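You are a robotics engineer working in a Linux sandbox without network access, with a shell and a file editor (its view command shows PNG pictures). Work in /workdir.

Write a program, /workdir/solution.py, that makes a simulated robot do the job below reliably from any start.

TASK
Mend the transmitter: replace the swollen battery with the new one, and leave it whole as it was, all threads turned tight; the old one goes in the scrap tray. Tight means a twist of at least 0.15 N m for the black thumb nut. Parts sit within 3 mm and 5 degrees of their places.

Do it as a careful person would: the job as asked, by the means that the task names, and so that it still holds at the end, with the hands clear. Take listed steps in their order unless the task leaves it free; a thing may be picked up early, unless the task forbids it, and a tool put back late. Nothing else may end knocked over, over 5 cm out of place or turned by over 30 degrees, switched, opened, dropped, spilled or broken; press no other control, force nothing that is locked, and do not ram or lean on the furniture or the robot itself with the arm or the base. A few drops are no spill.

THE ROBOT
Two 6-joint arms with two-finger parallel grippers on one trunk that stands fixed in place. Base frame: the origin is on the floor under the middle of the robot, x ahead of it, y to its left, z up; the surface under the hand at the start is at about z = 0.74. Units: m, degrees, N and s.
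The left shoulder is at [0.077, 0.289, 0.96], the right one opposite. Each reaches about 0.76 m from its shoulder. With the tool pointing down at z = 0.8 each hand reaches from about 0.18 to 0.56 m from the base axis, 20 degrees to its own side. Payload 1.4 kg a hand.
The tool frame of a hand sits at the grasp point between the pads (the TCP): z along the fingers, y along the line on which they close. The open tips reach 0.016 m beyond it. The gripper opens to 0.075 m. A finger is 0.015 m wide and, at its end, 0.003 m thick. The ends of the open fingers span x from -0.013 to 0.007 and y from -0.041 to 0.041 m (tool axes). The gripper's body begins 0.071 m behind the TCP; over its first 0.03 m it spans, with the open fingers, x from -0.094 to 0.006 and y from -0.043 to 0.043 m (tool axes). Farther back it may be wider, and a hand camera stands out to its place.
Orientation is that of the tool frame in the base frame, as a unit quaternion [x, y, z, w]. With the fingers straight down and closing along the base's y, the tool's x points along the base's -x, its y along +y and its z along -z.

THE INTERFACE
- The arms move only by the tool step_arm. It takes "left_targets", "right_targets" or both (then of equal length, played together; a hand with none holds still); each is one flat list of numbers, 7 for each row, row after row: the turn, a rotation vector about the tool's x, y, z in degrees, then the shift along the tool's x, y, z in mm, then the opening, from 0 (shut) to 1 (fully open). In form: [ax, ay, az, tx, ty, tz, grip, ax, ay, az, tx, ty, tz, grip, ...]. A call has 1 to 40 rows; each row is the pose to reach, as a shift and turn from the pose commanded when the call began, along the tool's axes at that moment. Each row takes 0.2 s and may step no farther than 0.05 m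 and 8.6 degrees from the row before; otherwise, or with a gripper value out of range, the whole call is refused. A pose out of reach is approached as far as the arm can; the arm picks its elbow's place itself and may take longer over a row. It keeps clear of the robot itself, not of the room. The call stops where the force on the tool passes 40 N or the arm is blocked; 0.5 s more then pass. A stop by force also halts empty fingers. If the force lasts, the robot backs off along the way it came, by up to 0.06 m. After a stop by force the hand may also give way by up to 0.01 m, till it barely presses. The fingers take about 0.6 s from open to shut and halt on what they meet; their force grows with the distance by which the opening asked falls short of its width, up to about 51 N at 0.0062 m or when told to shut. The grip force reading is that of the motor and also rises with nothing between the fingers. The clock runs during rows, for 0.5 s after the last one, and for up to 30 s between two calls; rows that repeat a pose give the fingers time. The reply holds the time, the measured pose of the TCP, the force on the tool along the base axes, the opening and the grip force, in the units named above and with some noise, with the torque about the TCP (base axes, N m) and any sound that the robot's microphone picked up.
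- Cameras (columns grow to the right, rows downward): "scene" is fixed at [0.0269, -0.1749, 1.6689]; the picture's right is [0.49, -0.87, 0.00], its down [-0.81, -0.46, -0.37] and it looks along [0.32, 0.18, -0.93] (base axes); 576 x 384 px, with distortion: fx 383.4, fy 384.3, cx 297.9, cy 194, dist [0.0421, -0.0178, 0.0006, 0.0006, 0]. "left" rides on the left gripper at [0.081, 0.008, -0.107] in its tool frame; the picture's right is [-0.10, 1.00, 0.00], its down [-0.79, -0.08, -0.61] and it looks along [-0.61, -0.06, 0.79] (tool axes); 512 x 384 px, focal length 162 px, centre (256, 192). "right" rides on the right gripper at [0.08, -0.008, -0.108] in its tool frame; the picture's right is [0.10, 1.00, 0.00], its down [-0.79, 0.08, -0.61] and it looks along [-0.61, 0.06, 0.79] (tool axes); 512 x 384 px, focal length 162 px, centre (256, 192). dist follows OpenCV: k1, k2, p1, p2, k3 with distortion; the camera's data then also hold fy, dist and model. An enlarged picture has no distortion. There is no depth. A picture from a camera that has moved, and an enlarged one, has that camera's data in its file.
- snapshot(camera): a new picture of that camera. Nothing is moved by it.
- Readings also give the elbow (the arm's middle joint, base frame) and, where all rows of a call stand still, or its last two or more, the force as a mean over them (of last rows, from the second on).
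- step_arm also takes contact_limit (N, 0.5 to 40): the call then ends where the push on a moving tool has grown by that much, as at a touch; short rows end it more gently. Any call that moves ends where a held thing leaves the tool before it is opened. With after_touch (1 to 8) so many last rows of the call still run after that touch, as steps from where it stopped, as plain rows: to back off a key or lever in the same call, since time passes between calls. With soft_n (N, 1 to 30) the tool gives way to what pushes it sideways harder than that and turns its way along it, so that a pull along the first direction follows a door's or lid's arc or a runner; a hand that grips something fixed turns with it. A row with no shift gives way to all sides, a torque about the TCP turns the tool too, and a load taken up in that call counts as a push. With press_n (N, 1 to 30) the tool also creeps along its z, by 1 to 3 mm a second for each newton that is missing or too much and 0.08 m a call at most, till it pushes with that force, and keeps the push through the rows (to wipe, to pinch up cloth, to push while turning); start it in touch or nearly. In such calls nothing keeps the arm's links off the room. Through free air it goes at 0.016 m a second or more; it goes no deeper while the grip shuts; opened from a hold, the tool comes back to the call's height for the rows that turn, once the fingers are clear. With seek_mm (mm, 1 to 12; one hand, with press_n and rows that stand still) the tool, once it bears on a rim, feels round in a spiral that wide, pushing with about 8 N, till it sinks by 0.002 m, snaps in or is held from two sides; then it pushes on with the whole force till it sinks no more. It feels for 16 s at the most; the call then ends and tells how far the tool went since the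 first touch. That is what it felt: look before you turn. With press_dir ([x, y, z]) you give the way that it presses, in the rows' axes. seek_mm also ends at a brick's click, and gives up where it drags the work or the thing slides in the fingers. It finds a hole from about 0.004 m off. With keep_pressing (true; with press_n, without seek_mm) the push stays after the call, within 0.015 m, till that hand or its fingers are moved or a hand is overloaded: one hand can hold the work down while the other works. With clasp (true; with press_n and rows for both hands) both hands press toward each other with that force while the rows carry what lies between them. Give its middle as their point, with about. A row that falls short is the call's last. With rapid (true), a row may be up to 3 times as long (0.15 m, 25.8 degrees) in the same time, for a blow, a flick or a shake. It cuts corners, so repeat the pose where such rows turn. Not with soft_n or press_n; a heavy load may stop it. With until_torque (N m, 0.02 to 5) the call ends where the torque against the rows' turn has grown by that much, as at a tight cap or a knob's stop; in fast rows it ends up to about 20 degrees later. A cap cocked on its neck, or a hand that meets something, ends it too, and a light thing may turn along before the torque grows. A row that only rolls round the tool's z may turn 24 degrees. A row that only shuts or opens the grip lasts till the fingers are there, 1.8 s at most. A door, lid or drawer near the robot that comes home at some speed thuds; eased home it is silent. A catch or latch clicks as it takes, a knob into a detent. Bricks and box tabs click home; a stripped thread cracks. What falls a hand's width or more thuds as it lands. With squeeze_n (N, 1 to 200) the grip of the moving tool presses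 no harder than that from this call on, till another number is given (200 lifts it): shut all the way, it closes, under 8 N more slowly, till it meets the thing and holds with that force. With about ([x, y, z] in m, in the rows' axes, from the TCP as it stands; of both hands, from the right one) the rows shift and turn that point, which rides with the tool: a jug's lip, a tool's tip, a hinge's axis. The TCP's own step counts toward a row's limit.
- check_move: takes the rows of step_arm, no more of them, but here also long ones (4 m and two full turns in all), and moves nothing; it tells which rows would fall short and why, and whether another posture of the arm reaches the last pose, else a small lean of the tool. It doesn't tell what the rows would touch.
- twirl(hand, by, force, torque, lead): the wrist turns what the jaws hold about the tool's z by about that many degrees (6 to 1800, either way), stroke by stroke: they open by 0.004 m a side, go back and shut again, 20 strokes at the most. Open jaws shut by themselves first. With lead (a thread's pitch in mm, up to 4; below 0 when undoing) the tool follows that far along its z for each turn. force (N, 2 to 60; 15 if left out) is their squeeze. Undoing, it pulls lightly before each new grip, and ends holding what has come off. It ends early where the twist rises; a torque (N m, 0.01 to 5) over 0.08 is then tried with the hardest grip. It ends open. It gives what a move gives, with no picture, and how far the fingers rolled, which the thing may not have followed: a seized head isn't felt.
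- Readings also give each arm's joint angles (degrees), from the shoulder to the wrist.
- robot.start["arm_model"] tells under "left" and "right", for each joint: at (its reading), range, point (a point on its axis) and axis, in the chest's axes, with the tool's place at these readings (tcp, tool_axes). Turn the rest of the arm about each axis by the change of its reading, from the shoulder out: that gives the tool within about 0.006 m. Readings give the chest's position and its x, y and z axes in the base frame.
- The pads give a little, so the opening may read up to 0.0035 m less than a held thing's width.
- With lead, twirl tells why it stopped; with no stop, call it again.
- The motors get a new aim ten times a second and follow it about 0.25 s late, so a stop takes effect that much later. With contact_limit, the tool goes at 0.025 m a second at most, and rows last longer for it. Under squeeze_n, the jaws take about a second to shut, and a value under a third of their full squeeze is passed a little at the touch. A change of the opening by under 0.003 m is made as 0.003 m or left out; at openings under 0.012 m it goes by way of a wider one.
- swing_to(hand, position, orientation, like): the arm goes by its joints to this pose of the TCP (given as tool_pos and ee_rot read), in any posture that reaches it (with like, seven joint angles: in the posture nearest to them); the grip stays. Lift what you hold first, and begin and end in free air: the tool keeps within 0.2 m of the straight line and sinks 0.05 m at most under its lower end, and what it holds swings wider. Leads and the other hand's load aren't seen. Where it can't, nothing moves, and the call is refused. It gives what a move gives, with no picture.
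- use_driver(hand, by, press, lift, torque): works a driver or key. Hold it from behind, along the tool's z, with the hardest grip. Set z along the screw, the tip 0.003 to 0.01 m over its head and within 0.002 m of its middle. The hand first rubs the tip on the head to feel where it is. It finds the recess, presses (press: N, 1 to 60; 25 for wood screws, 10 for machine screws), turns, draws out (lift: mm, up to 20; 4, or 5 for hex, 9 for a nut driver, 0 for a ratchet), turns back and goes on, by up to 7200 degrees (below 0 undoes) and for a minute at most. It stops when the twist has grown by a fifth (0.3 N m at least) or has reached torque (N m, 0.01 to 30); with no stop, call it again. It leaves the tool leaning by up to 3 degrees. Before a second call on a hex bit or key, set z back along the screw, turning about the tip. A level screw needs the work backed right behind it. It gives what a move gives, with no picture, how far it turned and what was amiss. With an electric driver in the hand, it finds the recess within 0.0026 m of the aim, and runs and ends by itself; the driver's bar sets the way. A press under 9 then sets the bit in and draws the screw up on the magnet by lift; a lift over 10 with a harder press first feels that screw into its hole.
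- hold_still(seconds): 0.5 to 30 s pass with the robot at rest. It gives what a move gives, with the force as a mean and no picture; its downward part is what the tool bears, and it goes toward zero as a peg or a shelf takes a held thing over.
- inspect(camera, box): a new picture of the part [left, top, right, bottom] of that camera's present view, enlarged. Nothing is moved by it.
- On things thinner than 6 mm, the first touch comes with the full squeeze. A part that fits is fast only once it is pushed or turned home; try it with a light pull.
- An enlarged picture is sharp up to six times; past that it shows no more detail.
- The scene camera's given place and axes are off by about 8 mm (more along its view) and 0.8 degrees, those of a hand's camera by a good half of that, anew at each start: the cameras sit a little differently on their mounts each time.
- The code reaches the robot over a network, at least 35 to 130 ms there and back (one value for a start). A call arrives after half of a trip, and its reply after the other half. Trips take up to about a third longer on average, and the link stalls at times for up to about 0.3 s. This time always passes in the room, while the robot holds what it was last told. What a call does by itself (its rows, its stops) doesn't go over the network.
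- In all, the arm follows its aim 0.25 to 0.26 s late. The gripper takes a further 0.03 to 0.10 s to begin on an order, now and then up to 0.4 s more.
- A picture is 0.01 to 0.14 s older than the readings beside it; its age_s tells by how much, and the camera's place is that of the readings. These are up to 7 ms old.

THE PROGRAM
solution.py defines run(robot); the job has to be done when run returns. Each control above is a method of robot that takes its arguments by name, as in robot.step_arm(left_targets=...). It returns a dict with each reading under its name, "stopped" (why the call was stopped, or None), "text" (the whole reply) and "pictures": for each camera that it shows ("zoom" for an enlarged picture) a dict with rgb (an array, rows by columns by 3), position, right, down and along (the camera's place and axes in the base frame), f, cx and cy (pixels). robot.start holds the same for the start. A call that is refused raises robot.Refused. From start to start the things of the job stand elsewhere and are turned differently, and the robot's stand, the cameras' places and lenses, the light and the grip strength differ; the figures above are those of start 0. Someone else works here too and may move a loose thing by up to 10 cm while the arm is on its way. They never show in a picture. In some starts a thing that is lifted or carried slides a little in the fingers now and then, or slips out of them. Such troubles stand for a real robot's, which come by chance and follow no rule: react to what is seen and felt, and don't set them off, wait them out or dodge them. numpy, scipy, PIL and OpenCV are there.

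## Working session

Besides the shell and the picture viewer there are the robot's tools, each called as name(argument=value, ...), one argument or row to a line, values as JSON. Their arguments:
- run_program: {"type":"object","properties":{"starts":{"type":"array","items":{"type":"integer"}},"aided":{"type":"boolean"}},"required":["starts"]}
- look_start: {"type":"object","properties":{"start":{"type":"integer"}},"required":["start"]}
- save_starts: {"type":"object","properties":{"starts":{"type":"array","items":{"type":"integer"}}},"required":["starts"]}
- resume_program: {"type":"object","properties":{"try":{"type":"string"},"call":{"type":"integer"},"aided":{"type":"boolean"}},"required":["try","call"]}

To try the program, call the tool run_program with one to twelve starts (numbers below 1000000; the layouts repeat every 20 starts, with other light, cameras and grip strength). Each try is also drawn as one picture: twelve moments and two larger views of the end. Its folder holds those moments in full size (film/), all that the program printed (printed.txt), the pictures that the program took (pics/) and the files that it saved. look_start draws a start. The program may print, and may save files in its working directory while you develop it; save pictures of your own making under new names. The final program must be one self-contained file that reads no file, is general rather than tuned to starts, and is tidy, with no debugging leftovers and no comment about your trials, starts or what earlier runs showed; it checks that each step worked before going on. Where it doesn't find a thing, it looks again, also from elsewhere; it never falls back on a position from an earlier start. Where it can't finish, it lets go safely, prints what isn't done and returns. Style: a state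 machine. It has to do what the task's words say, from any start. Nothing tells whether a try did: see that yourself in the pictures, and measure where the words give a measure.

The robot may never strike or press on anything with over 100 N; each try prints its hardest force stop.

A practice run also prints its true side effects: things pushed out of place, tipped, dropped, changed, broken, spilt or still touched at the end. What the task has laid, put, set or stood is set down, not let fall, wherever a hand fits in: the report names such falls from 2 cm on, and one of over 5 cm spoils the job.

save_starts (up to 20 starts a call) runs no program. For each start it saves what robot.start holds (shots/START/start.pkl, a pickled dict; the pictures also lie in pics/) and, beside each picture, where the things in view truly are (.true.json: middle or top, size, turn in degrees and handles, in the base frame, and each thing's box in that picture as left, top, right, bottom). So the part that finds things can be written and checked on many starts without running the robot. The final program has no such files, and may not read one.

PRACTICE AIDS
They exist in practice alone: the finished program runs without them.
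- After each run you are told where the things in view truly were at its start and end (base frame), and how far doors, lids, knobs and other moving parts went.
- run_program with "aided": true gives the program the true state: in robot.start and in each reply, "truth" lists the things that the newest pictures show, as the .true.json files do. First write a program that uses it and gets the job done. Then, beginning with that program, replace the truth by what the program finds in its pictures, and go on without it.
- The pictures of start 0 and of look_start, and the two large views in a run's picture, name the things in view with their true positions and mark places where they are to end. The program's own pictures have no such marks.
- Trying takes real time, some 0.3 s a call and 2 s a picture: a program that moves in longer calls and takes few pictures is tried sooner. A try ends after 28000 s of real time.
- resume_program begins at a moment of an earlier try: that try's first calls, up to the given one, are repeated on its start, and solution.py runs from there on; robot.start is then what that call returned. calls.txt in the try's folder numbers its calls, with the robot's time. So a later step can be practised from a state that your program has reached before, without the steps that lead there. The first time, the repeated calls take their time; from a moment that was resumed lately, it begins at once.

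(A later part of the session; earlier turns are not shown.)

```bash
cd /workdir && cat src/things.py
```

```text
from arm import *


# ---------------------------------------------------------------- the things

STICKS, STUDS = [(-58, 16), (58, 16)], [(-62, -40), (62, -40)]
RIM = box(0, 0, 190, 130, 23.6, 4)
LUG = box(0, -2.5, 15, 14)
ANY = 99.0


def grasp(x, y, z, yaw, tilt=0, sideways=0):
    """The tool's pose with the fingertips at a point. A positive tilt lowers the camera."""
    return flat(x, y, z, yaw) @ pose(turn([sideways, 0, 0]) @ turn([0, -tilt, 0])) @ DOWN @ pose(None, (0, 0, -TIPS))


def turned(profile):
    """The corners of a round body with these radii at these heights."""
    return np.vstack([at_height(disc(0, 0, radius), z) for radius, z in profile])


def plate_shape():
    shape = Shape().loop(RIM, 5, WHITE, 4).loop(box(0, 27.9, 47.8, 33.8), 5, -LIGHT)
    shape.loop(box(0, -32, 43.2, 18.3), 5, -np.array([0, 0.3, 0.7]))
    for x in range(-18, 19, 6):
        shape.loop(box(x, -55, 1.85, 7.9), 5, -LIGHT, 4)
    for x, y in STICKS:
        shape.loop(disc(x, y, 21.9), 5, -LIGHT)
    return shape.block(LUG, 5, 23)


def housing_shape():
    shape = Shape().loop(RIM, 34, WHITE, 4).loop(box(0, 0, 183.5, 123.6, 20.3, 4), 34, -LIGHT, 4)
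    for x, y in STICKS:
        shape.body(-LIGHT, 3, at_height(box(x, y, 36, 36, 3, 2), 6.6, 26.8))
    for x, y, w, h in ((0, 63.5, 150, 2.5), (0, -63.5, 150, 2.5), (93.5, 0, 2.5, 90), (-93.5, 0, 2.5, 90)):
        shape.block(box(x, y, w, h), 0, 33.5)
    return shape


def board_shape():
    shape = Shape().loop(box(0, 0, 56.1, 117, 3, 2), 1.7, GREEN).loop(box(0, 28, 40.25, 26.3), 16, LIGHT, 2)
    return shape.block(box(0, 28, 45, 31), 2, 15.5).block(box(0, -32, 40, 16), 4, 18)


def battery_shape():
    return Shape().loop(box(0, 26.9, 33.2, 13.2), 18, RED, 2)


class Thing:
    """Something that is looked at. Its place is 'loose', 'seat', 'tray' or 'hand'."""

    middle = (0, 0)                   # of its outline
    doubt = (ANY, ANY, 8, 5, 5, ANY)  # of its pose before a look
    yaws = range(0, 360, 6)           # that look different
    patch_span = 16                   # how far its middle may be from that of its colour
    sight = 250                       # within which it shows how the camera leans
    pose, place, spot = None, 'loose', None
    lie, lies = 0, (0,)               # by how much it is toppled, and may be
    righting = np.eye(4)              # its pose, over a level place, when it is let go there

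    def lay(self, lie):
        self.lie = lie

    def is_itself(self, view, seen):
        """Whether what has its outline in a picture also has its colour."""
        return True

    def dots(self):
        """Points all over the underside."""
        axes = [middle + np.linspace(-size, size, size // 40 + 2) / 2 for middle, size in zip(self.middle, self.size)]
        return np.array(list(itertools.product(*axes, [0])))

    def corners(self, margin=0):
        return at_height(box(*self.middle, self.size[0] + 2 * margin, self.size[1] + 2 * margin), 0, self.size[2])

    def distance(self, T, points):
        """How far the points are from the outline of the thing at T."""
        beyond = np.abs(apply(inv(T), points)[..., :2] - self.middle) - np.array(self.size[:2]) / 2
        return np.linalg.norm(beyond.clip(0), axis=-1)


class Tray(Thing):
    name, size, floor = 'scrap tray', (130, 110, 28), 4
    colour, patch, patch_span = 'red', (14000, 14), 30    # area and height of what shows that colour
    shape = Shape().body(RED, 4, at_height(box(0, 0, 130, 110, 8), 0, 28)).block(box(0, 0, 104, 114), -2, 4)    # hides the label's edge
    doubt, yaws, sight = (ANY, ANY, 8, 1.5, 1.5, ANY), range(0, 180, 6), 0


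class Part(Thing):
    """Something that is handled. It has a seat in the transmitter and engages `entry` above it."""

    place, fast, squeeze, snaps = 'seat', True, 30, False
    unsure = False                    # whether it may be upside down
    play = 0.7                        # how far its keys may miss their marks as it goes in
    sunk, slack = 0, 3                # how high it rests before it is made fast, and how much higher it may seem
    aside = 0                         # how far off its seat it is held for the camera to see past it
    hover, presses = 4.5, 0           # how high over its entry it is aligned; how often it was pressed
    doubt_in_hand = (5, 5, 5, 5, 5, 5)
    grasps, far_grasps = [], []       # each with its cost; the latter serve only to bring it within reach
    slants = [(20, 0, 0), (-20, 0, 0), (0, 20, 0), (0, -20, 0)]    # how it may lean on something after a fall

    def __init__(self, name, x=0, y=0):
        self.name, self.seat = name, flat(x, y, self.level)
        self.cover = [solid(self.corners())]


class Round(Part):
    keys, slants, sight = np.zeros((1, 3)), [], 0
    doubt_in_hand, opening, play, hover = (1, 1, 1.5, 1, 1, 0.1), 38, 0.5, 3.5

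    def __init__(self, *arguments):
        super().__init__(*arguments)
        self.lay(0)

    def lay(self, lie):
        """Take the form of the upright or the toppled part. Its frame stays level; it topples towards x."""
        T = pose(turn([0, lie, 0])) @ flat(0, 0, -self.size[2] / 2)
        middle = -apply(T, np.vstack(self.upright.bodies[0][2]))[:, 2].min()
        self.lie, self.shape = lie, Shape().add(self.upright, raised(T, middle))
        self.cover = [solid(piece) for piece in self.shape.bodies[0][2]]
        self.doubt, self.yaws = ((ANY, ANY, 3, 1, 2, ANY), range(0, 360, 12)) if lie % 180 else ((ANY, ANY, 3, 1, 1, 0.1), (0,))

        def grip(yaw, tilt=0, sideways=0):
            tips = abs(tilt) / 9 + abs(sideways) / 3
            return flat(0, 0, 0, yaw) @ grasp((middle - tips) * np.tan(np.radians(tilt)), 0, tips, 0, tilt, sideways)

        yaws, rolls = ((0, 180), (0, -20, 20)) if lie % 180 else (range(0, 360, 30), (0,))
        self.far_grasps = [(grip(yaw, tilt, roll), 25 * (lie > 0) + tilt / 3 + abs(roll))
                           for yaw in yaws for tilt in (0, 18, 34) for roll in rolls if lie or tilt]
        self.grasps = [(grip(0, -30), 0), (grip(180, 42), 0)] if lie else [(grip(yaw), 0) for yaw in yaws]
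        self.righting = pose(turn([0, -72, 0]), (0, 0, 17)) @ flat(0, 0, -middle) if lie else np.eye(4)


class Knob(Round):
    size, level, entry, width_in_hand = (25, 25, 18), 41, 11, 23.5
    colour, patch, lies = 'blue', (700, 12), (0, 83, 180)
    upright = Shape().body(BLUE, 1.5, turned([(11.35, 0), (11.35, 15.5)]), turned([(12.5, 15.5), (12.5, 16.5), (9.5, 18)]))
    upright.loop(disc(0, 0, 3)[::-1], 0, -LIGHT).block(disc(0, 0, 10), 0.3, 15)
    sunk, slack, snaps, ground, squeeze, forces = 1, 4, True, -2, 25, (8, 14, 20, 26)


class Nut(Round):
    size, level, entry, width_in_hand = (23, 23, 14), 39, 13, 21.2
    colour, patch, lies = 'black', (550, 9), (0, 90)
    upright = Shape().body(-LIGHT, 1.5, turned([(11.15, 3.8), (11.15, 13)]), turned([(6, 0), (6, 3.8)]))
    sunk, slack, squeeze, full_turn, turned = 4.8, 3.5, 28, 2200, 0
    low_views = flat(0, 0, 0, np.arange(0, 360, 15)) @ grasp(0, 0, 6, 0, 41) @ pose(None, (0, 0, -15))

    @staticmethod
    def top_width(view, T):
        """How wide the nut near T shows against the table just short of its top, in a look from low down."""
        middle = apply(T, (0, 0, 7))
        across, up = np.meshgrid(np.arange(-30, 30, 0.25), np.arange(-20, 30, 0.25))
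        uv = view.project(middle) + np.dstack([across, up]) * view.f / middle[2]
        light = cv2.blur(sample(view.smooth(0.6), uv).sum(2), (72, 24))
        row, column = np.unravel_index(np.where(np.maximum(np.abs(across), np.abs(up)) < 14, light, np.inf).argmin(), light.shape)
        widths = sample((~view.mask('table')).astype(np.uint8), uv)[row:, column - 54:column + 54].sum(1) / 4
        return widths[(widths < 3).argmax() - 7]


class Plate(Part):
    size, level, entry, width_in_hand, opening, squeeze = (190, 130, 23), 34, 18, 15.3, 30, 200
    colour, patch, patch_span = 'white', (18000, 5), 45
    shape, keys = plate_shape(), at_height(STUDS, 0)
    grasps, aside, slack = [(grasp(0, -2.5, 9.5, 90, 20), 0)], 30, 4.5
    far_grasps = [(grasp(0, -2.5, 9.5, yaw, tilt), 20) for yaw in range(0, 360, 90) for tilt in (0, 20)]

    def __init__(self, name):
        super().__init__(name)
        self.cover = [solid(at_height(RIM * 1.015, -0.5, 5.5))]


class Board(Part):
    size, level, entry, width_in_hand, opening = (56, 117, 18), 26, 8, 45.3, 58
    colour, patch, patch_span = 'green', (3500, 2), 30
    shape, keys = board_shape(), at_height([(12, -53), (-22, 53)], 0)
    grasps = [(grasp(0, 28, 4 + tilt / 8, 90, tilt), tilt / 4) for tilt in (0, 8, 16)]
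    far_grasps = [(grasp(0, 28, 4 + tilt / 8, yaw, tilt), 15 + tilt / 4) for yaw in (90, 270) for tilt in (0, 16, 30)]


class Pad(Part):
    size, level, entry, width_in_hand, opening, squeeze = (46, 24, 17), 27.7, 5, 42.9, 56, 10
    colour, patch = 'orange', (1200, 10)
    shape = Shape().body(ORANGE, 2, at_height(box(0, 0, 46.3, 24.25), 0, 3.5), at_height(box(0, 0, 40, 15, 1), 3.5, 15.3))
    doubt, yaws, sight = (ANY, ANY, 2, 2, 2, ANY), range(0, 180, 6), 0
    keys = at_height(box(0, 0, 46, 24), 0)
    grasps = [(grasp(0, 0, 6, yaw, tilt), tilt / 4) for yaw in (90, 270) for tilt in (0, 15)]


class Battery(Part):
    size, level, entry, width_in_hand, opening = (36, 70, 18), 5, 8, 36, 52
    grasps = [(grasp(0, 0, 5 + tilt / 10, yaw, tilt), tilt / 4) for yaw in (90, 270) for tilt in (0, 12, 24)]
    leaning_back = [(grasp(0, 0, 6.2, yaw, -12), 3) for yaw in (90, 270)]    # these give no lever to pry with
    keys, snaps, ground, play, sunk = at_height(box(0, 0, 26, 50), 0), True, 0, 0.85, 1
    forces = (16, 22, 28)
    far_grasps = [(grasp(0, -way * y, 7, 90 * way, tilt), tilt / 3)
                  for way in (1, -1) for y, tilt in ((8, 28), (14, 33), (20, 37), (22, 42))]
    far_grasps += [(grasp(0, 0, 8 + tilt / 15, yaw, tilt, sideways), 20 + tilt / 4)
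                   for yaw in (90, 270) for tilt in (0, 12, 24) for sideways in (-14, 14)]

    def is_itself(self, view, seen):
        face = view.project(apply(seen, at_height(disc(0, -8, 13), 18)))
        return (sample(view.mask('green').astype(np.float32), face[None]).mean() > 0.1) == (self.colour == 'green')


class NewBattery(Battery):
    colour, patch, place, fast, squeeze = 'green', (2400, 14), 'loose', False, 200
    grasps = Battery.grasps + Battery.leaning_back
    shape = battery_shape().body(LEAF, 2, np.vstack([at_height(box(0, 0, 34, 68), 0, 18), at_height(box(0, 0, 36, 70, 1.5, 1), 1, 17)]))


class OldBattery(Battery):
    colour, patch, patch_span = 'red', (420, 18), 34
    far_grasps = Battery.far_grasps + Battery.leaning_back
    shape = battery_shape().loop(box(0, 0, 36, 70, 1.5, 1), 17, BEIGE, 3).loop(disc(0, -19.9, 11.2) * (1, 0.91), 19.3, -LIGHT)


class Transmitter(Thing):
    name, size, middle = 'transmitter', (194, 205, 59), (0, 37.5)
    colour, patch, patch_span = 'orange', (800, 42), 42
    housing = housing_shape()
    posts = [solid(at_height(box(x, y, 6, 6), 0, 52)) for x, y in STICKS + STUDS]
    posts += [solid(at_height(box(x, y, 36, 36), 0, 27)) for x, y in STICKS]
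    posts += [solid(at_height(box(x, 102, 12, 76), 0, 26)) for x in (-40, 40)]
    width_in_hand, opening, squeeze, cover = 14.8, 30, 200, []
    grasps = [(grasp(0, -2.5, 43.5, yaw, tilt), tilt / 4) for yaw in range(0, 360, 90) for tilt in (0, 10, 20, 30)]

    def __init__(self):
        self.knobs = [Knob('stick knob', *xy) for xy in STICKS]
        self.nuts = [Nut('thumb nut', *xy) for xy in STUDS]
        self.plate, self.board, self.pad = Plate('face plate'), Board('screen board'), Pad('key pad', 0, -32)
        self.old, self.new = OldBattery('swollen battery'), NewBattery('new battery')
        self.parts = self.knobs + self.nuts + [self.plate, self.pad, self.board, self.old, self.new]

    @property
    def shape(self):
        if self.plate.place != 'seat':
            shape = Shape().add(self.housing, np.eye(4))
            return shape.add(self.board.shape, self.board.seat) if self.board.place == 'seat' else shape
        shape = Shape().add(self.plate.shape, self.plate.seat)
        shape.solids += [part.cover[0] @ inv(part.seat) for part in self.knobs + self.nuts if part.place == 'seat']
        return shape

    @property
    def solids(self):
        return self.shape.solids + self.posts + [solid(at_height(RIM, 0, 39))] * (self.plate.place == 'seat')

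    def clearance(self, points):
        """How far a set of points keeps from the transmitter as it now is."""
        points = apply(inv(self.pose), points)
        return np.min([(points @ planes[:, :3].T + planes[:, 3]).max(-1) for planes in self.solids], 0).min(-1)


class Top:
    """A map of the table's top in cells of 10 mm, each judged from the nearest view of it."""

    CELLS = np.stack(np.meshgrid(np.arange(0, 1000, 10), np.arange(-800, 810, 10), TABLE, indexing='ij'), -1)[:, :, 0]

    def __init__(self):
        self.range = np.full(self.CELLS.shape[:2], 900.0)
        self.bare, self.white = np.zeros((2, *self.range.shape), bool)
        self.to_edge, self.to_tall = self.range.copy(), self.range.copy()

    def note(self, view, eye, covers, transmitter):
        points = apply(inv(eye), self.CELLS)
        distance = np.linalg.norm(points, axis=2)
        seen = view.shows(points.reshape(-1, 3), covers).reshape(distance.shape) & (distance < self.range)
        u, v = view.project(points[seen]).round().astype(int).T
        self.range[seen], self.bare[seen], self.white[seen] = distance[seen], view.mask('table')[v, u], view.mask('white')[v, u]
        self.white[transmitter.plate.distance(transmitter.pose, self.CELLS) < 50] = False
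        bare = cv2.morphologyEx(self.bare.astype(np.uint8), cv2.MORPH_OPEN, np.ones((5, 5)))
        _, patches, stats, _ = cv2.connectedComponentsWithStats(bare)
        top = self.hull(np.isin(patches, 1 + np.flatnonzero(stats[1:, 4] > 150))) * (self.CELLS[..., 0] > MOUNT[0] - 10)
        tall = cv2.morphologyEx((self.white * top).astype(np.uint8), cv2.MORPH_CLOSE, np.ones((7, 7))) * ~self.bare
        tall = cv2.morphologyEx(tall, cv2.MORPH_OPEN, np.ones((5, 5)))
        self.to_edge, self.to_tall = (10 * cv2.distanceTransform(free, cv2.DIST_L2, 5).clip(0, 90) for free in (top, 1 - tall))

    @staticmethod
    def hull(mask):
        filled = np.zeros(mask.shape, np.uint8)
        return cv2.fillConvexPoly(filled, cv2.convexHull(cv2.findNonZero(mask.astype(np.uint8))), 1) if mask.any() else filled

    @staticmethod
    def at(field, points):
        i, j = np.moveaxis((points[..., :2] / 10 + (0.5, 80.5)).astype(int).clip(0, np.array(field.shape) - 1), -1, 0)
        return field[i, j]

    def room(self, points):
        """How far a set of points keeps from what is tall."""
        return self.at(self.to_tall, points).min(-1)

    def bears(self, points):
        return (self.at(self.to_edge, points) > 0) & (self.at(self.to_tall, points) > 0)

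    def block(self, points):
        """Lay nothing more at these points."""
        near = np.linalg.norm(self.CELLS[:, :, None] - points, axis=3).min(2) < 20
        self.to_edge[near] = 1
```

```bash
cd /workdir && cat src/geo.py src/see.py
```

```text
"""Swap the battery of the transmitter.

Lengths are in mm, angles in degrees, poses are 4x4 matrices in the base frame. The frame of a
thing has its origin in the middle of its underside; on the transmitter, y points to the antennas.
The hand cameras measure every thing by fitting its edges. The job is the state machine in Job.
"""
import contextlib
import itertools

import cv2
import numpy as np
from scipy.spatial import ConvexHull
from scipy.spatial.transform import Rotation

TABLE = 740.0


class Trouble(Exception):
    """A step did not work."""


# ---------------------------------------------------------------- geometry

def pose(R=None, p=(0, 0, 0)):
    T = np.eye(4)
    if R is not None:
        T[:3, :3] = R
    T[:3, 3] = p
    return T


def inv(T):
    return pose(T[:3, :3].T, -T[:3, :3].T @ T[:3, 3])


def turn(vector):
    return cv2.Rodrigues(np.radians(np.asarray(vector, float)))[0]


def turn_of(T):
    return Rotation.from_matrix(T[:3, :3]).as_rotvec(degrees=True)


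def flat(x, y, z, yaw=0.0):
    """A level pose, or a stack of them where the arguments are arrays."""
    x, y, z, yaw = np.broadcast_arrays(x, y, z, np.radians(yaw))
    T = np.zeros(x.shape + (4, 4)) + np.eye(4)
    T[..., 0, 0] = T[..., 1, 1] = np.cos(yaw)
    T[..., 1, 0], T[..., 0, 1] = np.sin(yaw), -np.sin(yaw)
    T[..., :3, 3] = np.stack([x, y, z], -1)
    return T


def raised(T, height):
    return flat(0, 0, height) @ T


def yaw_of(T):
    return np.degrees(np.arctan2(T[1, 0], T[0, 0]))


def tilt_of(T):
    return np.degrees(np.arccos(np.clip(T[2, 2], -1, 1)))


def gap(A, B):
    """The distance of two poses along the table."""
    return np.linalg.norm(A[..., :2, 3] - B[..., :2, 3], axis=-1)


def apply(T, points):
    return np.asarray(points, float) @ np.swapaxes(T[..., :3, :3], -1, -2) + (T[:3, 3] if T.ndim == 2 else T[..., None, :3, 3])


def line(start, goal, step):
    """Poses from start to goal, at most step apart."""
    v, d = turn_of(goal @ inv(start)), goal[:3, 3] - start[:3, 3]
    n = int(np.ceil(max(1, np.linalg.norm(v) / 6.5, np.linalg.norm(d) / step)))
    return np.array([pose(turn(v * k) @ start[:3, :3], start[:3, 3] + d * k) for k in np.arange(1, n + 1) / n])


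def box(x, y, w, h, r=0.0, n=3):
    """The outline of a rectangle whose corners are rounded with radius r."""
    corners = []
    for k, (sx, sy) in enumerate([(1, 1), (-1, 1), (-1, -1), (1, -1)]):
        a = np.radians(90 * k + np.linspace(0, 90, n + 1 if r else 1))
        corners += list(np.c_[x + sx * (w / 2 - r) + r * np.cos(a), y + sy * (h / 2 - r) + r * np.sin(a)])
    return np.array(corners)


def disc(x, y, r, n=24):
    a = np.arange(n) * 2 * np.pi / n
    return np.c_[x + r * np.cos(a), y + r * np.sin(a)]


def at_height(outline, *heights):
    return np.vstack([np.c_[outline, np.full(len(outline), z)] for z in heights])


def solid(points):
    """The bounding planes of a convex body."""
    return np.unique(ConvexHull(points).equations.round(4), axis=0)


def hidden(planes, eye, points):
    """Whether the solid lies between the eye and each point."""
    start, slope = points @ planes[:, :3].T + planes[:, 3] + 0.15, (eye - points) @ planes[:, :3].T
    t = -start / np.where(slope == 0, 1e-9, slope)
    return np.where(slope < 0, t, 0.0).max(1).clip(0) < np.where(slope >= 0, t, 1.0).min(1).clip(None, 1)


DOWN = pose(turn([0, 180, 0]))
from geo import *


# ---------------------------------------------------------------- seeing

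# Weights of red, green and blue under which the inside of an edge is brighter than its outside.
LIGHT = np.array([1, 1, 1]) / 3
WHITE = np.array([0.7, 0.3, 0.0])
BLUE = np.array([0.0, -1.0, 0.72])
ORANGE = np.array([1.0, 0.0, -1.0])
GREEN = np.array([-0.5, 1.0, -0.5])
LEAF = np.array([-0.6, 0.9, -0.6])
RED = np.array([1.0, -1.0, 0.0])
BEIGE = np.array([0.0, 1.0, -0.75])


class View:
    """A picture of a hand camera."""

    def __init__(self, picture):
        self.rgb, self.f = picture['rgb'], picture['f']
        self.centre = np.array([picture['cx'], picture['cy']]) - 0.5
        axes = np.array([picture['right'], picture['down'], picture['along']]).T
        self.told = pose(Rotation.from_matrix(axes).as_matrix(), 1000 * np.array(picture['position']))
        self.size = np.array(self.rgb.shape[1::-1])
        self.blurs = {}

    def smooth(self, sigma):
        if sigma not in self.blurs:
            self.blurs[sigma] = cv2.GaussianBlur(self.rgb.astype(np.float32), (0, 0), sigma)
        return self.blurs[sigma]

    def project(self, points):
        return points[..., :2] / np.maximum(points[..., 2:], 1.0) * self.f + self.centre

    def shows(self, points, covers=()):
        """Which points lie in the picture and behind none of the covers: pairs of solids and their pose."""
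        uv = self.project(points)
        ok = (points[:, 2] > 20) & (uv > 3).all(1) & (uv < self.size - 4).all(1)
        for solids, T in covers:
            back = inv(T)
            for planes in solids:
                ok[ok] = ~hidden(planes, back[:3, 3], apply(back, points[ok]))
        return ok

    def mask(self, colour):
        """The pixels of a named colour, told by the logarithms of their ratios."""
        r, g, b = np.log(self.smooth(0.6) + 4).transpose(2, 0, 1)
        warm, cold, bright = r - g, b - g, np.maximum(r, np.maximum(g, b))
        top = (warm < -0.13) & (cold > 0.08) & (cold < 0.42)
        bright -= np.median(bright[top]) if top.mean() > 0.05 else 5.1
        return {'table': top & (bright > -1.1),
                'white': (np.abs(warm) < 0.12) & (np.abs(cold) < 0.12) & (bright > -0.35),
                'orange': (warm > 0.3) & (warm < 0.95) & (cold < -0.45),
                'green': (warm < -0.15) & (cold < -0.1),
                'red': (warm > 0.6) & (cold > -0.35),
                'blue': (cold > 0.52) & (cold + warm > 0.1),
                'black': (bright < -1.15) | ((np.abs(warm) < 0.13) & (np.abs(cold) < 0.25) & (bright < -0.4))}[colour]

    def blobs(self, colour):
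        """The ray to each patch of a colour, and its area at unit distance."""
        _, _, stats, middles = cv2.connectedComponentsWithStats(self.mask(colour).astype(np.uint8))
        return [(np.append((uv - self.centre) / self.f, 1), area / self.f ** 2)
                for uv, area in zip(middles[1:], stats[1:, 4]) if area >= 6]


def sample(image, uv):
    uv = uv.astype(np.float32)
    return cv2.remap(image, uv[..., 0], uv[..., 1], cv2.INTER_LINEAR, borderMode=cv2.BORDER_REPLICATE)


class Shape:
    """What a thing looks like: edge points, bodies that show a silhouette, and solids that hide."""

    def __init__(self):
        self.points, self.tangents, self.contrasts = np.zeros((3, 0, 3))
        self.bodies, self.solids = [], []

    def edge(self, corners, contrast, step=3.0, closed=True):
        for a, b in zip(corners, np.roll(corners, -1, 0) if closed else corners[1:]):
            length = np.linalg.norm(b - a)
            n = max(1, round(length / step))
            self.points = np.vstack([self.points, a + (b - a) * (np.arange(n)[:, None] + 0.5) / n])
            self.tangents = np.vstack([self.tangents, np.tile((b - a) / length, (n, 1))])
            self.contrasts = np.vstack([self.contrasts, np.tile(contrast, (n, 1))])
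        return self

    def loop(self, outline, z, contrast, step=3.0):
        return self.edge(at_height(outline, z), contrast, step)

    def body(self, contrast, step, *pieces):
        """Add a body, given by the corners of its convex pieces."""
        self.bodies.append((contrast, step, pieces))
        return self

    def block(self, outline, bottom, top):
        self.solids.append(solid(at_height(outline, bottom, top)))
        return self

    def add(self, other, T):
        self.points = np.vstack([self.points, apply(T, other.points)])
        self.tangents = np.vstack([self.tangents, other.tangents @ T[:3, :3].T])
        self.contrasts = np.vstack([self.contrasts, other.contrasts])
        self.bodies += [(contrast, step, [apply(T, piece) for piece in pieces]) for contrast, step, pieces in other.bodies]
        self.solids += [planes @ inv(T) for planes in other.solids]
        return self

    def seen_from(self, eye):
        """The shape with the silhouettes of its bodies turned into edges."""
        seen = Shape().add(self, np.eye(4))
        for contrast, step, pieces in self.bodies:
            ahead = pieces[0].mean(0) - eye
            right = np.cross(ahead, [0.01, 0.02, 1.0])

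            def image(points):
                rays = (points - eye) @ np.array([right, np.cross(right, ahead), ahead]).T
                return rays / rays[:, 2:]

            hulls = [ConvexHull(image(piece)[:, :2]) for piece in pieces]
            for piece, hull in zip(pieces, hulls):
                rim = Shape().edge(piece[hull.vertices], contrast, step)
                outer = np.all([(image(rim.points) @ other.equations.T).max(1) > -1e-6 for other in hulls], 0)
                rim.points, rim.tangents, rim.contrasts = rim.points[outer], rim.tangents[outer], rim.contrasts[outer]
                seen.add(rim, np.eye(4))
        return seen


def edges_in(view, shape, T, covers=()):
    """The visible edge points of a shape at T: their indices, pixels and inward normals."""
    points = apply(T, shape.points)
    i = np.flatnonzero(view.shows(points, [(shape.solids, T), *covers]))
    uv = view.project(points[i])
    along = view.project(points[i] + 0.1 * shape.tangents[i] @ T[:3, :3].T) - uv
    return i, uv, np.c_[along[:, 1], -along[:, 0]] / (np.linalg.norm(along, axis=1)[:, None] + 1e-9)


def match(view, uv, normals, contrasts, reach):
    """The offset along each normal to the nearest good edge, and its strength."""
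    step = 0.5 if reach <= 8 else 1.0
    s = np.arange(-reach - 2 * step, reach + 2.01 * step, step)
    colours = sample(view.smooth(0.7 if reach <= 8 else 1.2), uv[:, None] + s[None, :, None] * normals[:, None])
    level = np.einsum('nsc,nc->ns', colours, contrasts)
    rise = (level[:, 2:] - level[:, :-2]) / (2 * step)
    a, b, c, s = rise[:, :-2], rise[:, 1:-1], rise[:, 2:], s[2:-2]
    merit = np.where((b >= a) & (b > c), np.sqrt(b.clip(0)) * np.exp(-0.5 * (s / (0.7 * reach)) ** 2), 0)
    n, k = np.arange(len(uv)), merit.argmax(1)
    a, b, c = a[n, k], b[n, k], c[n, k]
    offset = s[k] + step * 0.5 * (a - c) / np.minimum(a - 2 * b + c, -1e-6)
    return offset.clip(-reach, reach), np.where(merit[n, k] > 0, b, 0)


def fit(view, shape, start, covers, doubt, reaches):
    """The pose, in the camera's frame, that lays the shape on the picture's edges, and the share that fits.

    doubt tells how far the start may be off in each shift and turn, along the shape's axes."""
    T, firm = start, 1 / np.square(doubt)
    for reach in reaches:
        i, uv, normals = edges_in(view, shape, T, covers)
        if len(i) < 8:
            return T, 0.0
        offset, strength = match(view, uv, normals, shape.contrasts[i], reach)
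        found, trust = uv + offset[:, None] * normals, (strength / 4).clip(0, 1) ** 2
        for _ in range(5):
            P = apply(T, shape.points[i])
            error = ((found - view.project(P)) * normals).sum(1)
            slope = np.c_[normals, -(normals * P[:, :2]).sum(1) / P[:, 2]] * view.f / P[:, 2:] @ T[:3, :3]
            J = np.c_[slope, np.radians(np.cross(shape.points[i], slope))]
            weight = trust * (P[:, 2] / view.f / (1 + (error / (0.25 * reach)) ** 2) / 0.6) ** 2
            back = inv(T) @ start
            d = np.linalg.solve(J.T @ (J * weight[:, None]) + np.diag(firm),
                                J.T @ (weight * error) + firm * np.r_[back[:3, 3], turn_of(back)])
            T = T @ pose(turn(d[3:]), d[:3])
    return T, float(np.mean(trust * (np.abs(error) < np.maximum(1.3, 0.5 * view.f / P[:, 2]))))


def scan(view, shape, T, covers, span, yaws):
    """The likeliest poses of the shape within span of T in its own plane, turned by any of the yaws."""
    middle = shape.seen_from(inv(T)[:3, 3]).points
    scale = view.f / max(apply(T, middle.mean(0))[2], 20)
    step = max(1.0, min(3.0, np.linalg.norm(middle.std(0)) / 8), 1.5 / scale, span / 40)
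    sigma = round(max(1.0, 0.6 * step * scale), 1)
    gx, gy = (cv2.Sobel(view.smooth(sigma), -1, *d) * sigma / 8 for d in ((1, 0), (0, 1)))
    s = np.arange(-np.ceil(span / step), np.ceil(span / step) + 1) * step
    shifts = np.array([(x, y, 0) for x in s for y in s if np.hypot(x, y) <= span + step])
    found = []
    for yaw in yaws:
        S = T @ flat(0, 0, 0, yaw)
        seen = shape.seen_from(inv(S)[:3, 3])
        i, _, normals = edges_in(view, seen, S, covers)
        if len(i) < 8:
            continue
        some = np.linspace(0, len(i) - 1, min(len(i), 160)).astype(int)
        i, normals = i[some], normals[some]
        uv = view.project(apply(S, seen.points[i]) + (shifts @ S[:3, :3].T)[:, None])
        rise = np.einsum('snc,nc->sn', sample(gx, uv) * normals[:, :1] + sample(gy, uv) * normals[:, 1:], seen.contrasts[i])
        rise[((uv < 0) | (uv > view.size)).any(2)] = 0
        score = np.tanh(rise / 12).mean(1)
        found.append((score.max(), S @ pose(None, shifts[score.argmax()])))
    return [S for _, S in sorted(found, key=lambda f: -f[0])[:3]]


def locate(view, shape, guess, covers, doubt, span=0, yaws=(0,)):
    """The best fit of the shape near a guess, and its quality."""
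    best = guess, 0.0

    def starts():
        yield from scan(view, shape, guess, covers, span, yaws) if span else [guess]
        yield from scan(view, shape, best[0], covers, 8, (-3, 0, 3))
        for rise in (1.2, -1.2) if span else ():
            farther = 1 + rise * doubt[2] / min(guess[:3, 2] @ guess[:3, 3], -50)
            yield from scan(view, shape, pose(guess[:3, :3], farther * guess[:3, 3]), covers, span, yaws)[:2]

    for start in starts():
        for reaches in ((14, 10, 7, 5, 3, 3), (7, 5, 3, 3)):
            found = fit(view, shape.seen_from(inv(start)[:3, 3]), start, covers, doubt, reaches)
            if found[1] > 1.05 * best[1]:
                best = found
            if best[1] > 0.8:
                return best
    return best
```

```bash
cd /workdir && cat src/arm.py
```

```text
from see import *


# ---------------------------------------------------------------- an arm

OPEN, TIPS = 75.0, 16.0
HAND = np.array([44.0, 0.0, 166.3])    # from the wrist's centre to the TCP, in the tool's axes
MOUNT = (160, 865)                     # the front and the top of the plate that carries the arms
WRIST, UPPER_ARM, FOREARM, SHOULDER = 74.0, 264.0, 252.24, 20.0
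LOWEST = np.array([-140, -88, 0, -88, -88, -118])
HIGHEST = np.array([140, 118, 161, 88, 88, 118])
STIFFNESS = np.array([80, 80, 80, 10, 10, 10])    # N m per radian
FRICTION = np.array([0.22, 0.65, 0.48, 0.36, 0.3, 0.38])    # how far an aim must lead a joint to move it
SUBSETS = np.array(list(itertools.product((False, True), repeat=6)))


def finger_shape(width):
    shape = Shape()
    for side in (-1, 1):
        corners = np.array([[-26.4, 0.2, -12], [-6.7, 0.2, 16], [6.5, 0.2, 16], [6.5, 2.75, 16], [6.5, 7.65, -11.5], [6.5, 17.4, -35]])
        corners[:, 1] = side * (width / 2 + corners[:, 1])
        shape.edge(corners[::-side], -LIGHT, 1.5, closed=False)
    return shape


def hand_solids(width):
    solids = [solid(at_height(box(-44, 0, 104, 130), -200, -66))]
    for side in (-1, 1):
        for levels in (((17, -7.5, 3.6), (-11.5, -28, 8.5)), ((-11.5, -28, 8.5), (-70, -85, 34))):
            solids.append(solid([(x, side * (width / 2 + y), z) for z, back, thick in levels for x in (back, 7.3) for y in (-0.6, thick)]))
    return solids


def hand_points(width):
    """The points of fingers, body and camera that would touch something first."""
    half = [(0, width / 2 + 3, 16), (6.5, width / 2 + 8, -12), (-27, width / 2 + 8, -12), (-55, width / 2 + 15, -42),
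            (6.5, width / 2 + 18, -38), (6, 45, -68), (-45, 45, -70), (-94, 45, -71), (-94, 15, -71), (-100, 45, -150),
            (50, 15, -115), (80, 22, -90), (108, 22, -110)]
    return np.array([(x, side * y, z) for x, y, z in half for side in (-1, 1)])


class Arm:
    """One arm with its camera.

    Its joints are the base's turn, shoulder, elbow, and the wrist's pitch, swing and roll. `read` is
    the tool's pose by the motors, `tool` the same corrected by what the camera saw. The aims sent to
    the motors lead each joint by its friction, which is learnt on the way."""

    def __init__(self, robot, side, top):
        self.robot, self.side, self.top = robot, side, top
        points = np.array(robot.start['arm_model'][side]['point']) + robot.start['chest position']
        self.base = 1000 * np.append(points[0, :2], points[1, 2])
        self.lean, self.lift = np.eye(3), 0.0
        self.band = np.array([-FRICTION, FRICTION])
        self.grip, self.load, self.held, self.heard, self.halt = OPEN, None, None, '', ''
        self.note(robot.start)
        self.aim = self.q
        self.mount, self.mount_quality = inv(self.read) @ View(robot.start['pictures'][side]).told, 0.5

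    def note(self, reply):
        self.reply = reply
        self.heard += ''.join(line for line in reply['text'].splitlines() if line.startswith('heard'))
        self.width = 1000 * reply[self.side + '_grip_width']
        read = pose(Rotation.from_quat(reply[self.side + '_ee_rot']).as_matrix(), 1000 * np.array(reply[self.side + '_tool_pos']))
        way = np.sign(self.base[1])
        q = np.delete(reply[self.side + '_joint angles'], 2) * (-way, 1, 1, 1, way, way) - (0, 0, 13.76, 0, 90 * way, 0)
        T, J = self.forward(q), self.jacobian(q)    # joints and pose are both rounded: blend them
        self.q = q + np.linalg.solve(J.T @ J + np.eye(6), J.T @ np.r_[read[:3, 3] - T[:3, 3], turn_of(read @ inv(T))])
        self.read = self.forward(self.q)

    # Kinematics.

    def forward(self, q):
        base, shoulder, elbow, pitch, swing, roll = q
        angles = np.array([shoulder, shoulder + elbow, shoulder + elbow + pitch - 166.24])
        lengths, a = np.array([UPPER_ARM, FOREARM, -WRIST]), np.radians(angles)
        place = SHOULDER + lengths @ np.sin(a), 0, lengths @ np.cos(a)
        wrist = pose(turn([0, angles[2], 0]) @ turn([swing, 0, 0]) @ turn([0, 0, roll]), place)
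        return flat(*self.base, base) @ wrist @ DOWN @ pose(None, HAND)

    def inverse(self, T):
        """The joints for a pose or a stack of poses; the elbow is negative where it is out of reach."""
        w = T[..., :3, 3] - T[..., :3, :3] @ HAND - self.base
        base = np.arctan2(w[..., 1], w[..., 0])
        R = (flat(0, 0, 0, -np.degrees(base)) @ T @ DOWN)[..., :3, :3]
        pitch = np.arctan2(R[..., 0, 2], R[..., 2, 2])
        x, z = np.hypot(w[..., 0], w[..., 1]) - SHOULDER + WRIST * np.sin(pitch), w[..., 2] + WRIST * np.cos(pitch)
        cosine = (x ** 2 + z ** 2 - UPPER_ARM ** 2 - FOREARM ** 2) / (2 * UPPER_ARM * FOREARM)
        elbow = np.arccos(cosine.clip(-1, 1)) - (cosine - 1).clip(0)
        shoulder = np.arctan2(x, z) - np.arctan2(FOREARM * np.sin(elbow), UPPER_ARM + FOREARM * np.cos(elbow))
        return np.degrees(np.stack([base, shoulder, elbow, pitch - shoulder - elbow + np.radians(166.24),
                                    -np.arcsin(R[..., 1, 2].clip(-1, 1)), np.arctan2(R[..., 1, 0], R[..., 1, 1])], -1))

    def jacobian(self, q):
        T = self.forward(q)
        moved = [self.forward(q + 0.01 * d) for d in np.eye(6)]
        return 100 * np.array([np.r_[M[:3, 3] - T[:3, 3], turn_of(M @ inv(T))] for M in moved]).T

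    def bearing(self, T):
        return np.degrees(np.arctan2(T[..., 1, 3] - self.base[1], T[..., 0, 3] - self.base[0]))

    def leaning(self, T):
        """The turn by which the tool truly differs from its reading at T."""
        R = flat(0, 0, 0, self.bearing(T))[..., :3, :3]
        return R @ self.lean @ np.swapaxes(R, -1, -2)

    def true(self, read):
        return pose(self.leaning(read) @ read[:3, :3], read[:3, 3] + (0, 0, self.lift))

    @property
    def tool(self):
        return self.true(self.read)

    @property
    def eye(self):
        return self.tool @ self.mount

    def joints_for(self, T):
        read = raised(T, -self.lift)
        read[..., :3, :3] = np.swapaxes(self.leaning(T), -1, -2) @ T[..., :3, :3]
        return self.inverse(read)

    def spare(self, T, joints=slice(6)):
        """How far the joints are from their ends at T; a stretched elbow counts as one."""
        q = self.joints_for(T)
        return np.minimum((q - LOWEST) * (1, 1, 0.3, 1, 1, 1), HIGHEST - q)[..., joints].min(-1)

    def level(self, seen, height):
        """Correct lean and lift from a level thing at that height, seen at this pose by the camera."""
        R = turn([0, 0, self.bearing(self.read)])
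        self.lean = R.T @ turn(np.degrees(np.cross((self.eye @ seen)[:3, 2], [0, 0, 1]))) @ R @ self.lean
        self.lift += height - (self.eye @ seen)[2, 3]

    # Motion.

    def send(self, aims, grips=None, **options):
        """Play joint aims, a row for each or more where they lie far apart. False if it was stopped."""
        rows, last, pace = [], self.aim, 3 if options.get('rapid') else 1
        for q, grip in zip(aims, grips or [self.grip] * len(aims)):
            q = q.clip(LOWEST + (1, 1, 3, 1, 1, 1), HIGHEST - 1)
            D = inv(self.forward(last)) @ self.forward(q)
            n = int(max(np.linalg.norm(turn_of(D)) / 8.2, np.linalg.norm(D[:3, 3]) / 46) / pace) + 1
            rows += [(last + (q - last) * k / n, grip) for k in range(1, n + 1)]
            last = q
        for k in range(0, len(rows), 40):
            origin, numbers, before = inv(self.forward(self.aim)), [], (self.aim, self.grip)
            for self.aim, self.grip in rows[k:k + 40]:
                D = origin @ self.forward(self.aim)
                numbers += [float(x) for x in (*turn_of(D), *D[:3, 3], self.grip / OPEN)]
            try:
                self.note(self.robot.step_arm(**{self.side + '_targets': numbers}, **options))
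            except self.robot.Refused as refusal:
                self.aim, self.grip = before
                raise Trouble(f'a move was refused: {refusal}')
            trace_move(self)
            if self.reply['stopped'] or 'out of reach' in self.reply['text']:
                self.halt = self.reply['stopped'] or ('too near the body' if "robot's body" in self.reply['text'] else 'out of reach')
                self.rest()
                return False
        return True

    def rest(self):
        """Set the motors' aim to the present pose. After a stop it is not known, and rows count from it."""
        self.aim = self.q
        with contextlib.suppress(self.robot.Refused):
            self.note(self.robot.swing_to(hand=self.side, position=(self.read[:3, 3] / 1000).tolist(),
                                          orientation=Rotation.from_matrix(self.read[:3, :3]).as_quat().tolist(),
                                          like=self.reply[self.side + '_joint angles']))

    def give(self, q, push):
        """How far the aims must lead the joints for the tool to push with that force and torque."""
        return np.degrees(self.jacobian(q).T @ (np.array(push) * ([0.18 / np.pi] * 3 + [1] * 3)) / STIFFNESS)

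    def aims_for(self, route, push=None):
        """Aims that take the joints along the route while the tool pushes with that force and torque."""
        q, lead, aims = self.q, (self.aim - self.q).clip(*self.band), []
        for goal in route:
            lead = np.where(goal - q > 0.015, self.band[1], np.where(goal - q < -0.015, self.band[0], lead))
            q = goal
            aims.append(q + lead + (0 if push is None else self.give(q, push)))
        return aims

    def route(self, poses):
        if self.spare(poses).min() < 0.5:
            raise Trouble(f'the {self.side} arm cannot reach {poses[-1][:3, 3].round()}')
        return list(self.joints_for(poses))

    def play(self, aims, **options):
        whole = self.send(aims, **options)
        if self.has_lost_load():
            raise Trouble(f'the {self.load.name} has left the fingers')
        if not whole:
            raise Trouble(f'the {self.side} arm was stopped: {self.halt}')

    def go(self, route, learn=0.0, push=None, **options):
        start, aims = self.q, self.aims_for(route, push)
        self.play(aims + aims[-1:] * (learn > 0), **options)
        last = route[-1] - ([start] + route)[-2]
        way, middle, half = np.sign(last) * (np.abs(last) > 0.015), self.band.mean(0), (self.band[1] - self.band[0]) / 2
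        surprise = learn * np.abs(way) * (self.aim - self.q - middle - way * half).clip(-3 * FRICTION, 3 * FRICTION)
        wider = (half + way * surprise / 2).clip(0.5 * FRICTION, 2 * FRICTION)
        self.band = (middle + surprise + way * (half - wider)).clip(-0.6, 0.6) + [-wider, wider]

    def move(self, goal, step=20.0, **options):
        self.go(self.route(line(self.tool, goal, step)), **options)

    def nudge(self, goal, learn=0.55):
        """A fine move. Each joint that moves adds an error, more so when it turns back: use the best few."""
        weights = np.array([1, 1, 0.6, 0.7, 0.7, 1.1])
        J = self.jacobian(self.q) * weights[:, None]
        wanted = J @ (self.route(goal[None])[0] - self.q)
        lead, options = self.aim - self.q - self.band.mean(0), []
        for subset in SUBSETS:
            d = np.linalg.lstsq(J * subset + 0.0, wanted, rcond=1e-4)[0] * subset
            scatter = np.linalg.norm(J, axis=0) * FRICTION * np.where(d * lead > 0, 0.06, 0.2) * subset
            options.append((np.sum((J @ d - wanted) ** 2) + np.sum(scatter ** 2) + 0.3 * np.sum(d.clip(-1, 1) ** 2), d))
        d = min(options, key=lambda option: option[0])[1]
        if d.any():
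            self.go([self.q + d / 2, self.q + d], learn)
        return d.any()

    def creep(self, change, ease=True):
        """Take up the slack of the joints that are to change, and move their aims on. The others hold best when eased."""
        way = np.sign(change)
        lead = np.maximum(way * (self.aim - self.q), way * self.band.mean(0) + 0.3 * (self.band[1] - self.band[0]))
        self.play([np.where(way == 0, self.q + self.band.mean(0) if ease else self.aim, self.q + way * lead + change)])

    def dip(self, depth):
        """Go down by the shoulder alone, which cannot stray from its arc, till the tool is that deep or is borne."""
        goal, step = self.read[2, 3] - depth, -1.8 / self.jacobian(self.q)[2, 1]
        for k in range(int(depth) + 5):
            if self.read[2, 3] > goal and (self.aim - self.q)[1] < self.band[1, 1] + 0.8:
                self.creep(np.array([0, step, 0, 0, 0, 0]), ease=k == 0)

    def settle(self, goal, within=0.8):
        for _ in range(4):
            shift, angle = (goal - self.tool)[:3, 3] * (1, 1, 0.7), turn_of(goal @ inv(self.tool))
            if (np.linalg.norm(shift) < within and np.linalg.norm(angle) < 1.2 * within) or not self.nudge(goal):
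                return

    def post(self, bearing, radius=300, height=280):
        """A pose high above the table; the bearing counts away from the other arm."""
        return flat(*self.base[:2], TABLE, bearing * np.sign(self.base[1])) @ flat(radius, 0, height) @ pose(turn([0, -10, 0])) @ DOWN

    def travel(self, goal, height):
        """Go to the goal by way of that height, in an arc round the arm's base that keeps a load level."""
        step, ends = 28 if self.load else 42, (self.tool, goal)
        a, b = (np.array([np.linalg.norm(T[:2, 3] - self.base[:2]), self.bearing(T), T[2, 3], self.joints_for(T)[[0, 5]].sum()])
                for T in ends)
        slants = [flat(0, 0, 0, -yaw) @ pose(T[:3, :3]) for T, yaw in zip(ends, (a[3], b[3]))]
        change = turn_of(slants[1] @ inv(slants[0]))
        n = int(max(np.linalg.norm((goal - self.tool)[:3, 3]) / step, np.hypot(b[3] - a[3], np.linalg.norm(change)) / 7)) + 2
        arc = []
        for k in np.linspace(0, 1, n + 1):
            k -= np.sin(2 * np.pi * k) / 12
            radius, bearing, z, yaw = a + (b - a) * k
            place = flat(*self.base[:2], max(z, height), bearing) @ flat(radius, 0, 0, yaw - bearing)
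            arc.append(place @ pose(turn(k * change)) @ slants[0])
        arc = self.drawn_in(np.array(arc))
        self.go(self.route(np.concatenate([line(self.tool, arc[0], step), arc[1:], line(arc[-1], goal, step / 2)])), learn=0.3)

    def rise(self, height):
        """Go straight up to that height; if the robot's body was in the way, go away from it first."""
        if self.halt == 'too near the body':
            self.move(flat(25, 0, 0) @ self.tool, 10)
        self.halt = ''
        self.move(self.drawn_in(raised(self.tool, max(0, height - self.tool[2, 3]))[None])[0], 10)

    def drawn_in(self, path):
        """The path, drawn in towards the arm's base where it is out of reach or meets something tall."""
        points = np.vstack([hand_points(self.grip)] + ([apply(self.held, self.load.corners())] if self.load else []))
        depths = np.arange(0, 250, 3.0)

        def drawn(depth):
            moved = path + 0 * depth[..., None, None]
            moved[..., :3, 3] -= flat(0, 0, 0, self.bearing(path))[:, :3, 0] * depth[..., None]
            return moved

        choices = drawn(depths[:, None] + np.zeros(len(path)))
        needed = depths[((self.spare(choices, slice(1, 4)) > 3) & (self.top.room(apply(choices, points)) > 15)).argmax(0)]
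        steps = np.arange(len(path))
        return drawn((needed - 30 * (np.abs(steps - steps[:, None]) - 1).clip(0)).max(1))

    def touch_down(self, most):
        """Sink in small steps till the tool is borne. False if it meets nothing within that depth."""
        heights = [np.inf, self.read[2, 3]]
        for _ in range(int(most / 3) + 2):
            lead, step = self.aim - self.q, self.inverse(raised(self.read, -3)) - self.q
            lead = np.where(step > 0.015, np.maximum(lead, self.band[1]), np.where(step < -0.015, np.minimum(lead, self.band[0]), lead))
            self.play([self.q + lead + step])
            heights.append(self.read[2, 3])
            if heights[-3] - heights[-1] < 1.6:
                return True
        return False

    def press(self, force):
        """Push straight down from where the tool is, and ease off again."""
        self.send(self.aims_for([self.q], (0, 0, -force, 0, 0, 0)) * 2)
        self.send(self.aims_for([self.q]))

    def twist(self):
        """The torque against a clockwise turn of the hand, in N m."""
        return self.reply[self.side + '_wrist_torque'][2]

    def spin(self):
        """How far the upright hand is turned, anticlockwise."""
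        return self.q[0] + self.q[5]

    # The fingers.

    def jaws(self, order, width, **options):
        """Give the fingers an order, with the arm at ease, and wait till they have come to that width."""
        aim = self.q + (self.aim - self.q).clip(*self.band)
        for _ in range(4):
            self.send([aim] * 3, [self.grip, self.grip, order], **options)
            if abs(self.width - width) < 1.8:
                break

    def open(self, width):
        self.jaws(width, width)

    def shut(self, thing):
        self.heard = ''
        self.jaws(0, thing.width_in_hand, squeeze_n=thing.squeeze)
        if abs(self.width - thing.width_in_hand) > 3:
            raise Trouble(f'the fingers have missed the {thing.name}')

    def has_lost_load(self):
        return self.load is not None and self.width < self.load.width_in_hand - 3.5

    # The camera.

    def picture(self, points=None, margin=10):
        """The whole view, or the part that holds these points enlarged."""
        if points is None:
            return View(self.robot.snapshot(camera=self.side)['pictures'][self.side])
        P = apply(inv(self.eye), points)
        uv = P[:, :2] / np.maximum(P[:, 2:], 20) * 162 + (256, 192)
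        low, high = (uv.min(0) - margin).clip(0, (512, 384)), (uv.max(0) + margin).clip(0, (512, 384))
        half = min(256, max((high[0] - low[0]) / 2, (high[1] - low[1]) * 2 / 3, 44)) * np.array([1, 0.75])
        middle = ((low + high) / 2).clip(half, (512, 384) - half)
        corners = [int(round(x)) for x in (*(middle - half), *(middle + half))]
        return View(self.robot.inspect(camera=self.side, box=corners)['pictures']['zoom'])

    def covers(self, thing=None):
        """What hides a thing from the camera: the hand and its load."""
        back = inv(self.mount)
        return [(hand_solids(self.width), back)] + ([(self.load.cover, back @ self.held)] if self.load not in (None, thing) else [])

    def calibrate(self):
        """Find where the camera truly sits from the outline of the fingers."""
        shape = finger_shape(self.width)
        view = self.picture(apply(self.tool, shape.points), 16)
        T, quality = fit(view, shape, inv(self.mount), (), (15, 15, 15, 0.6, 0.6, 0.6), (40, 30, 20, 14, 10, 7, 5, 3, 3))
        trace('calibrate', self.side, quality)
        if quality > self.mount_quality:
            self.mount, self.mount_quality = inv(T), quality
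```

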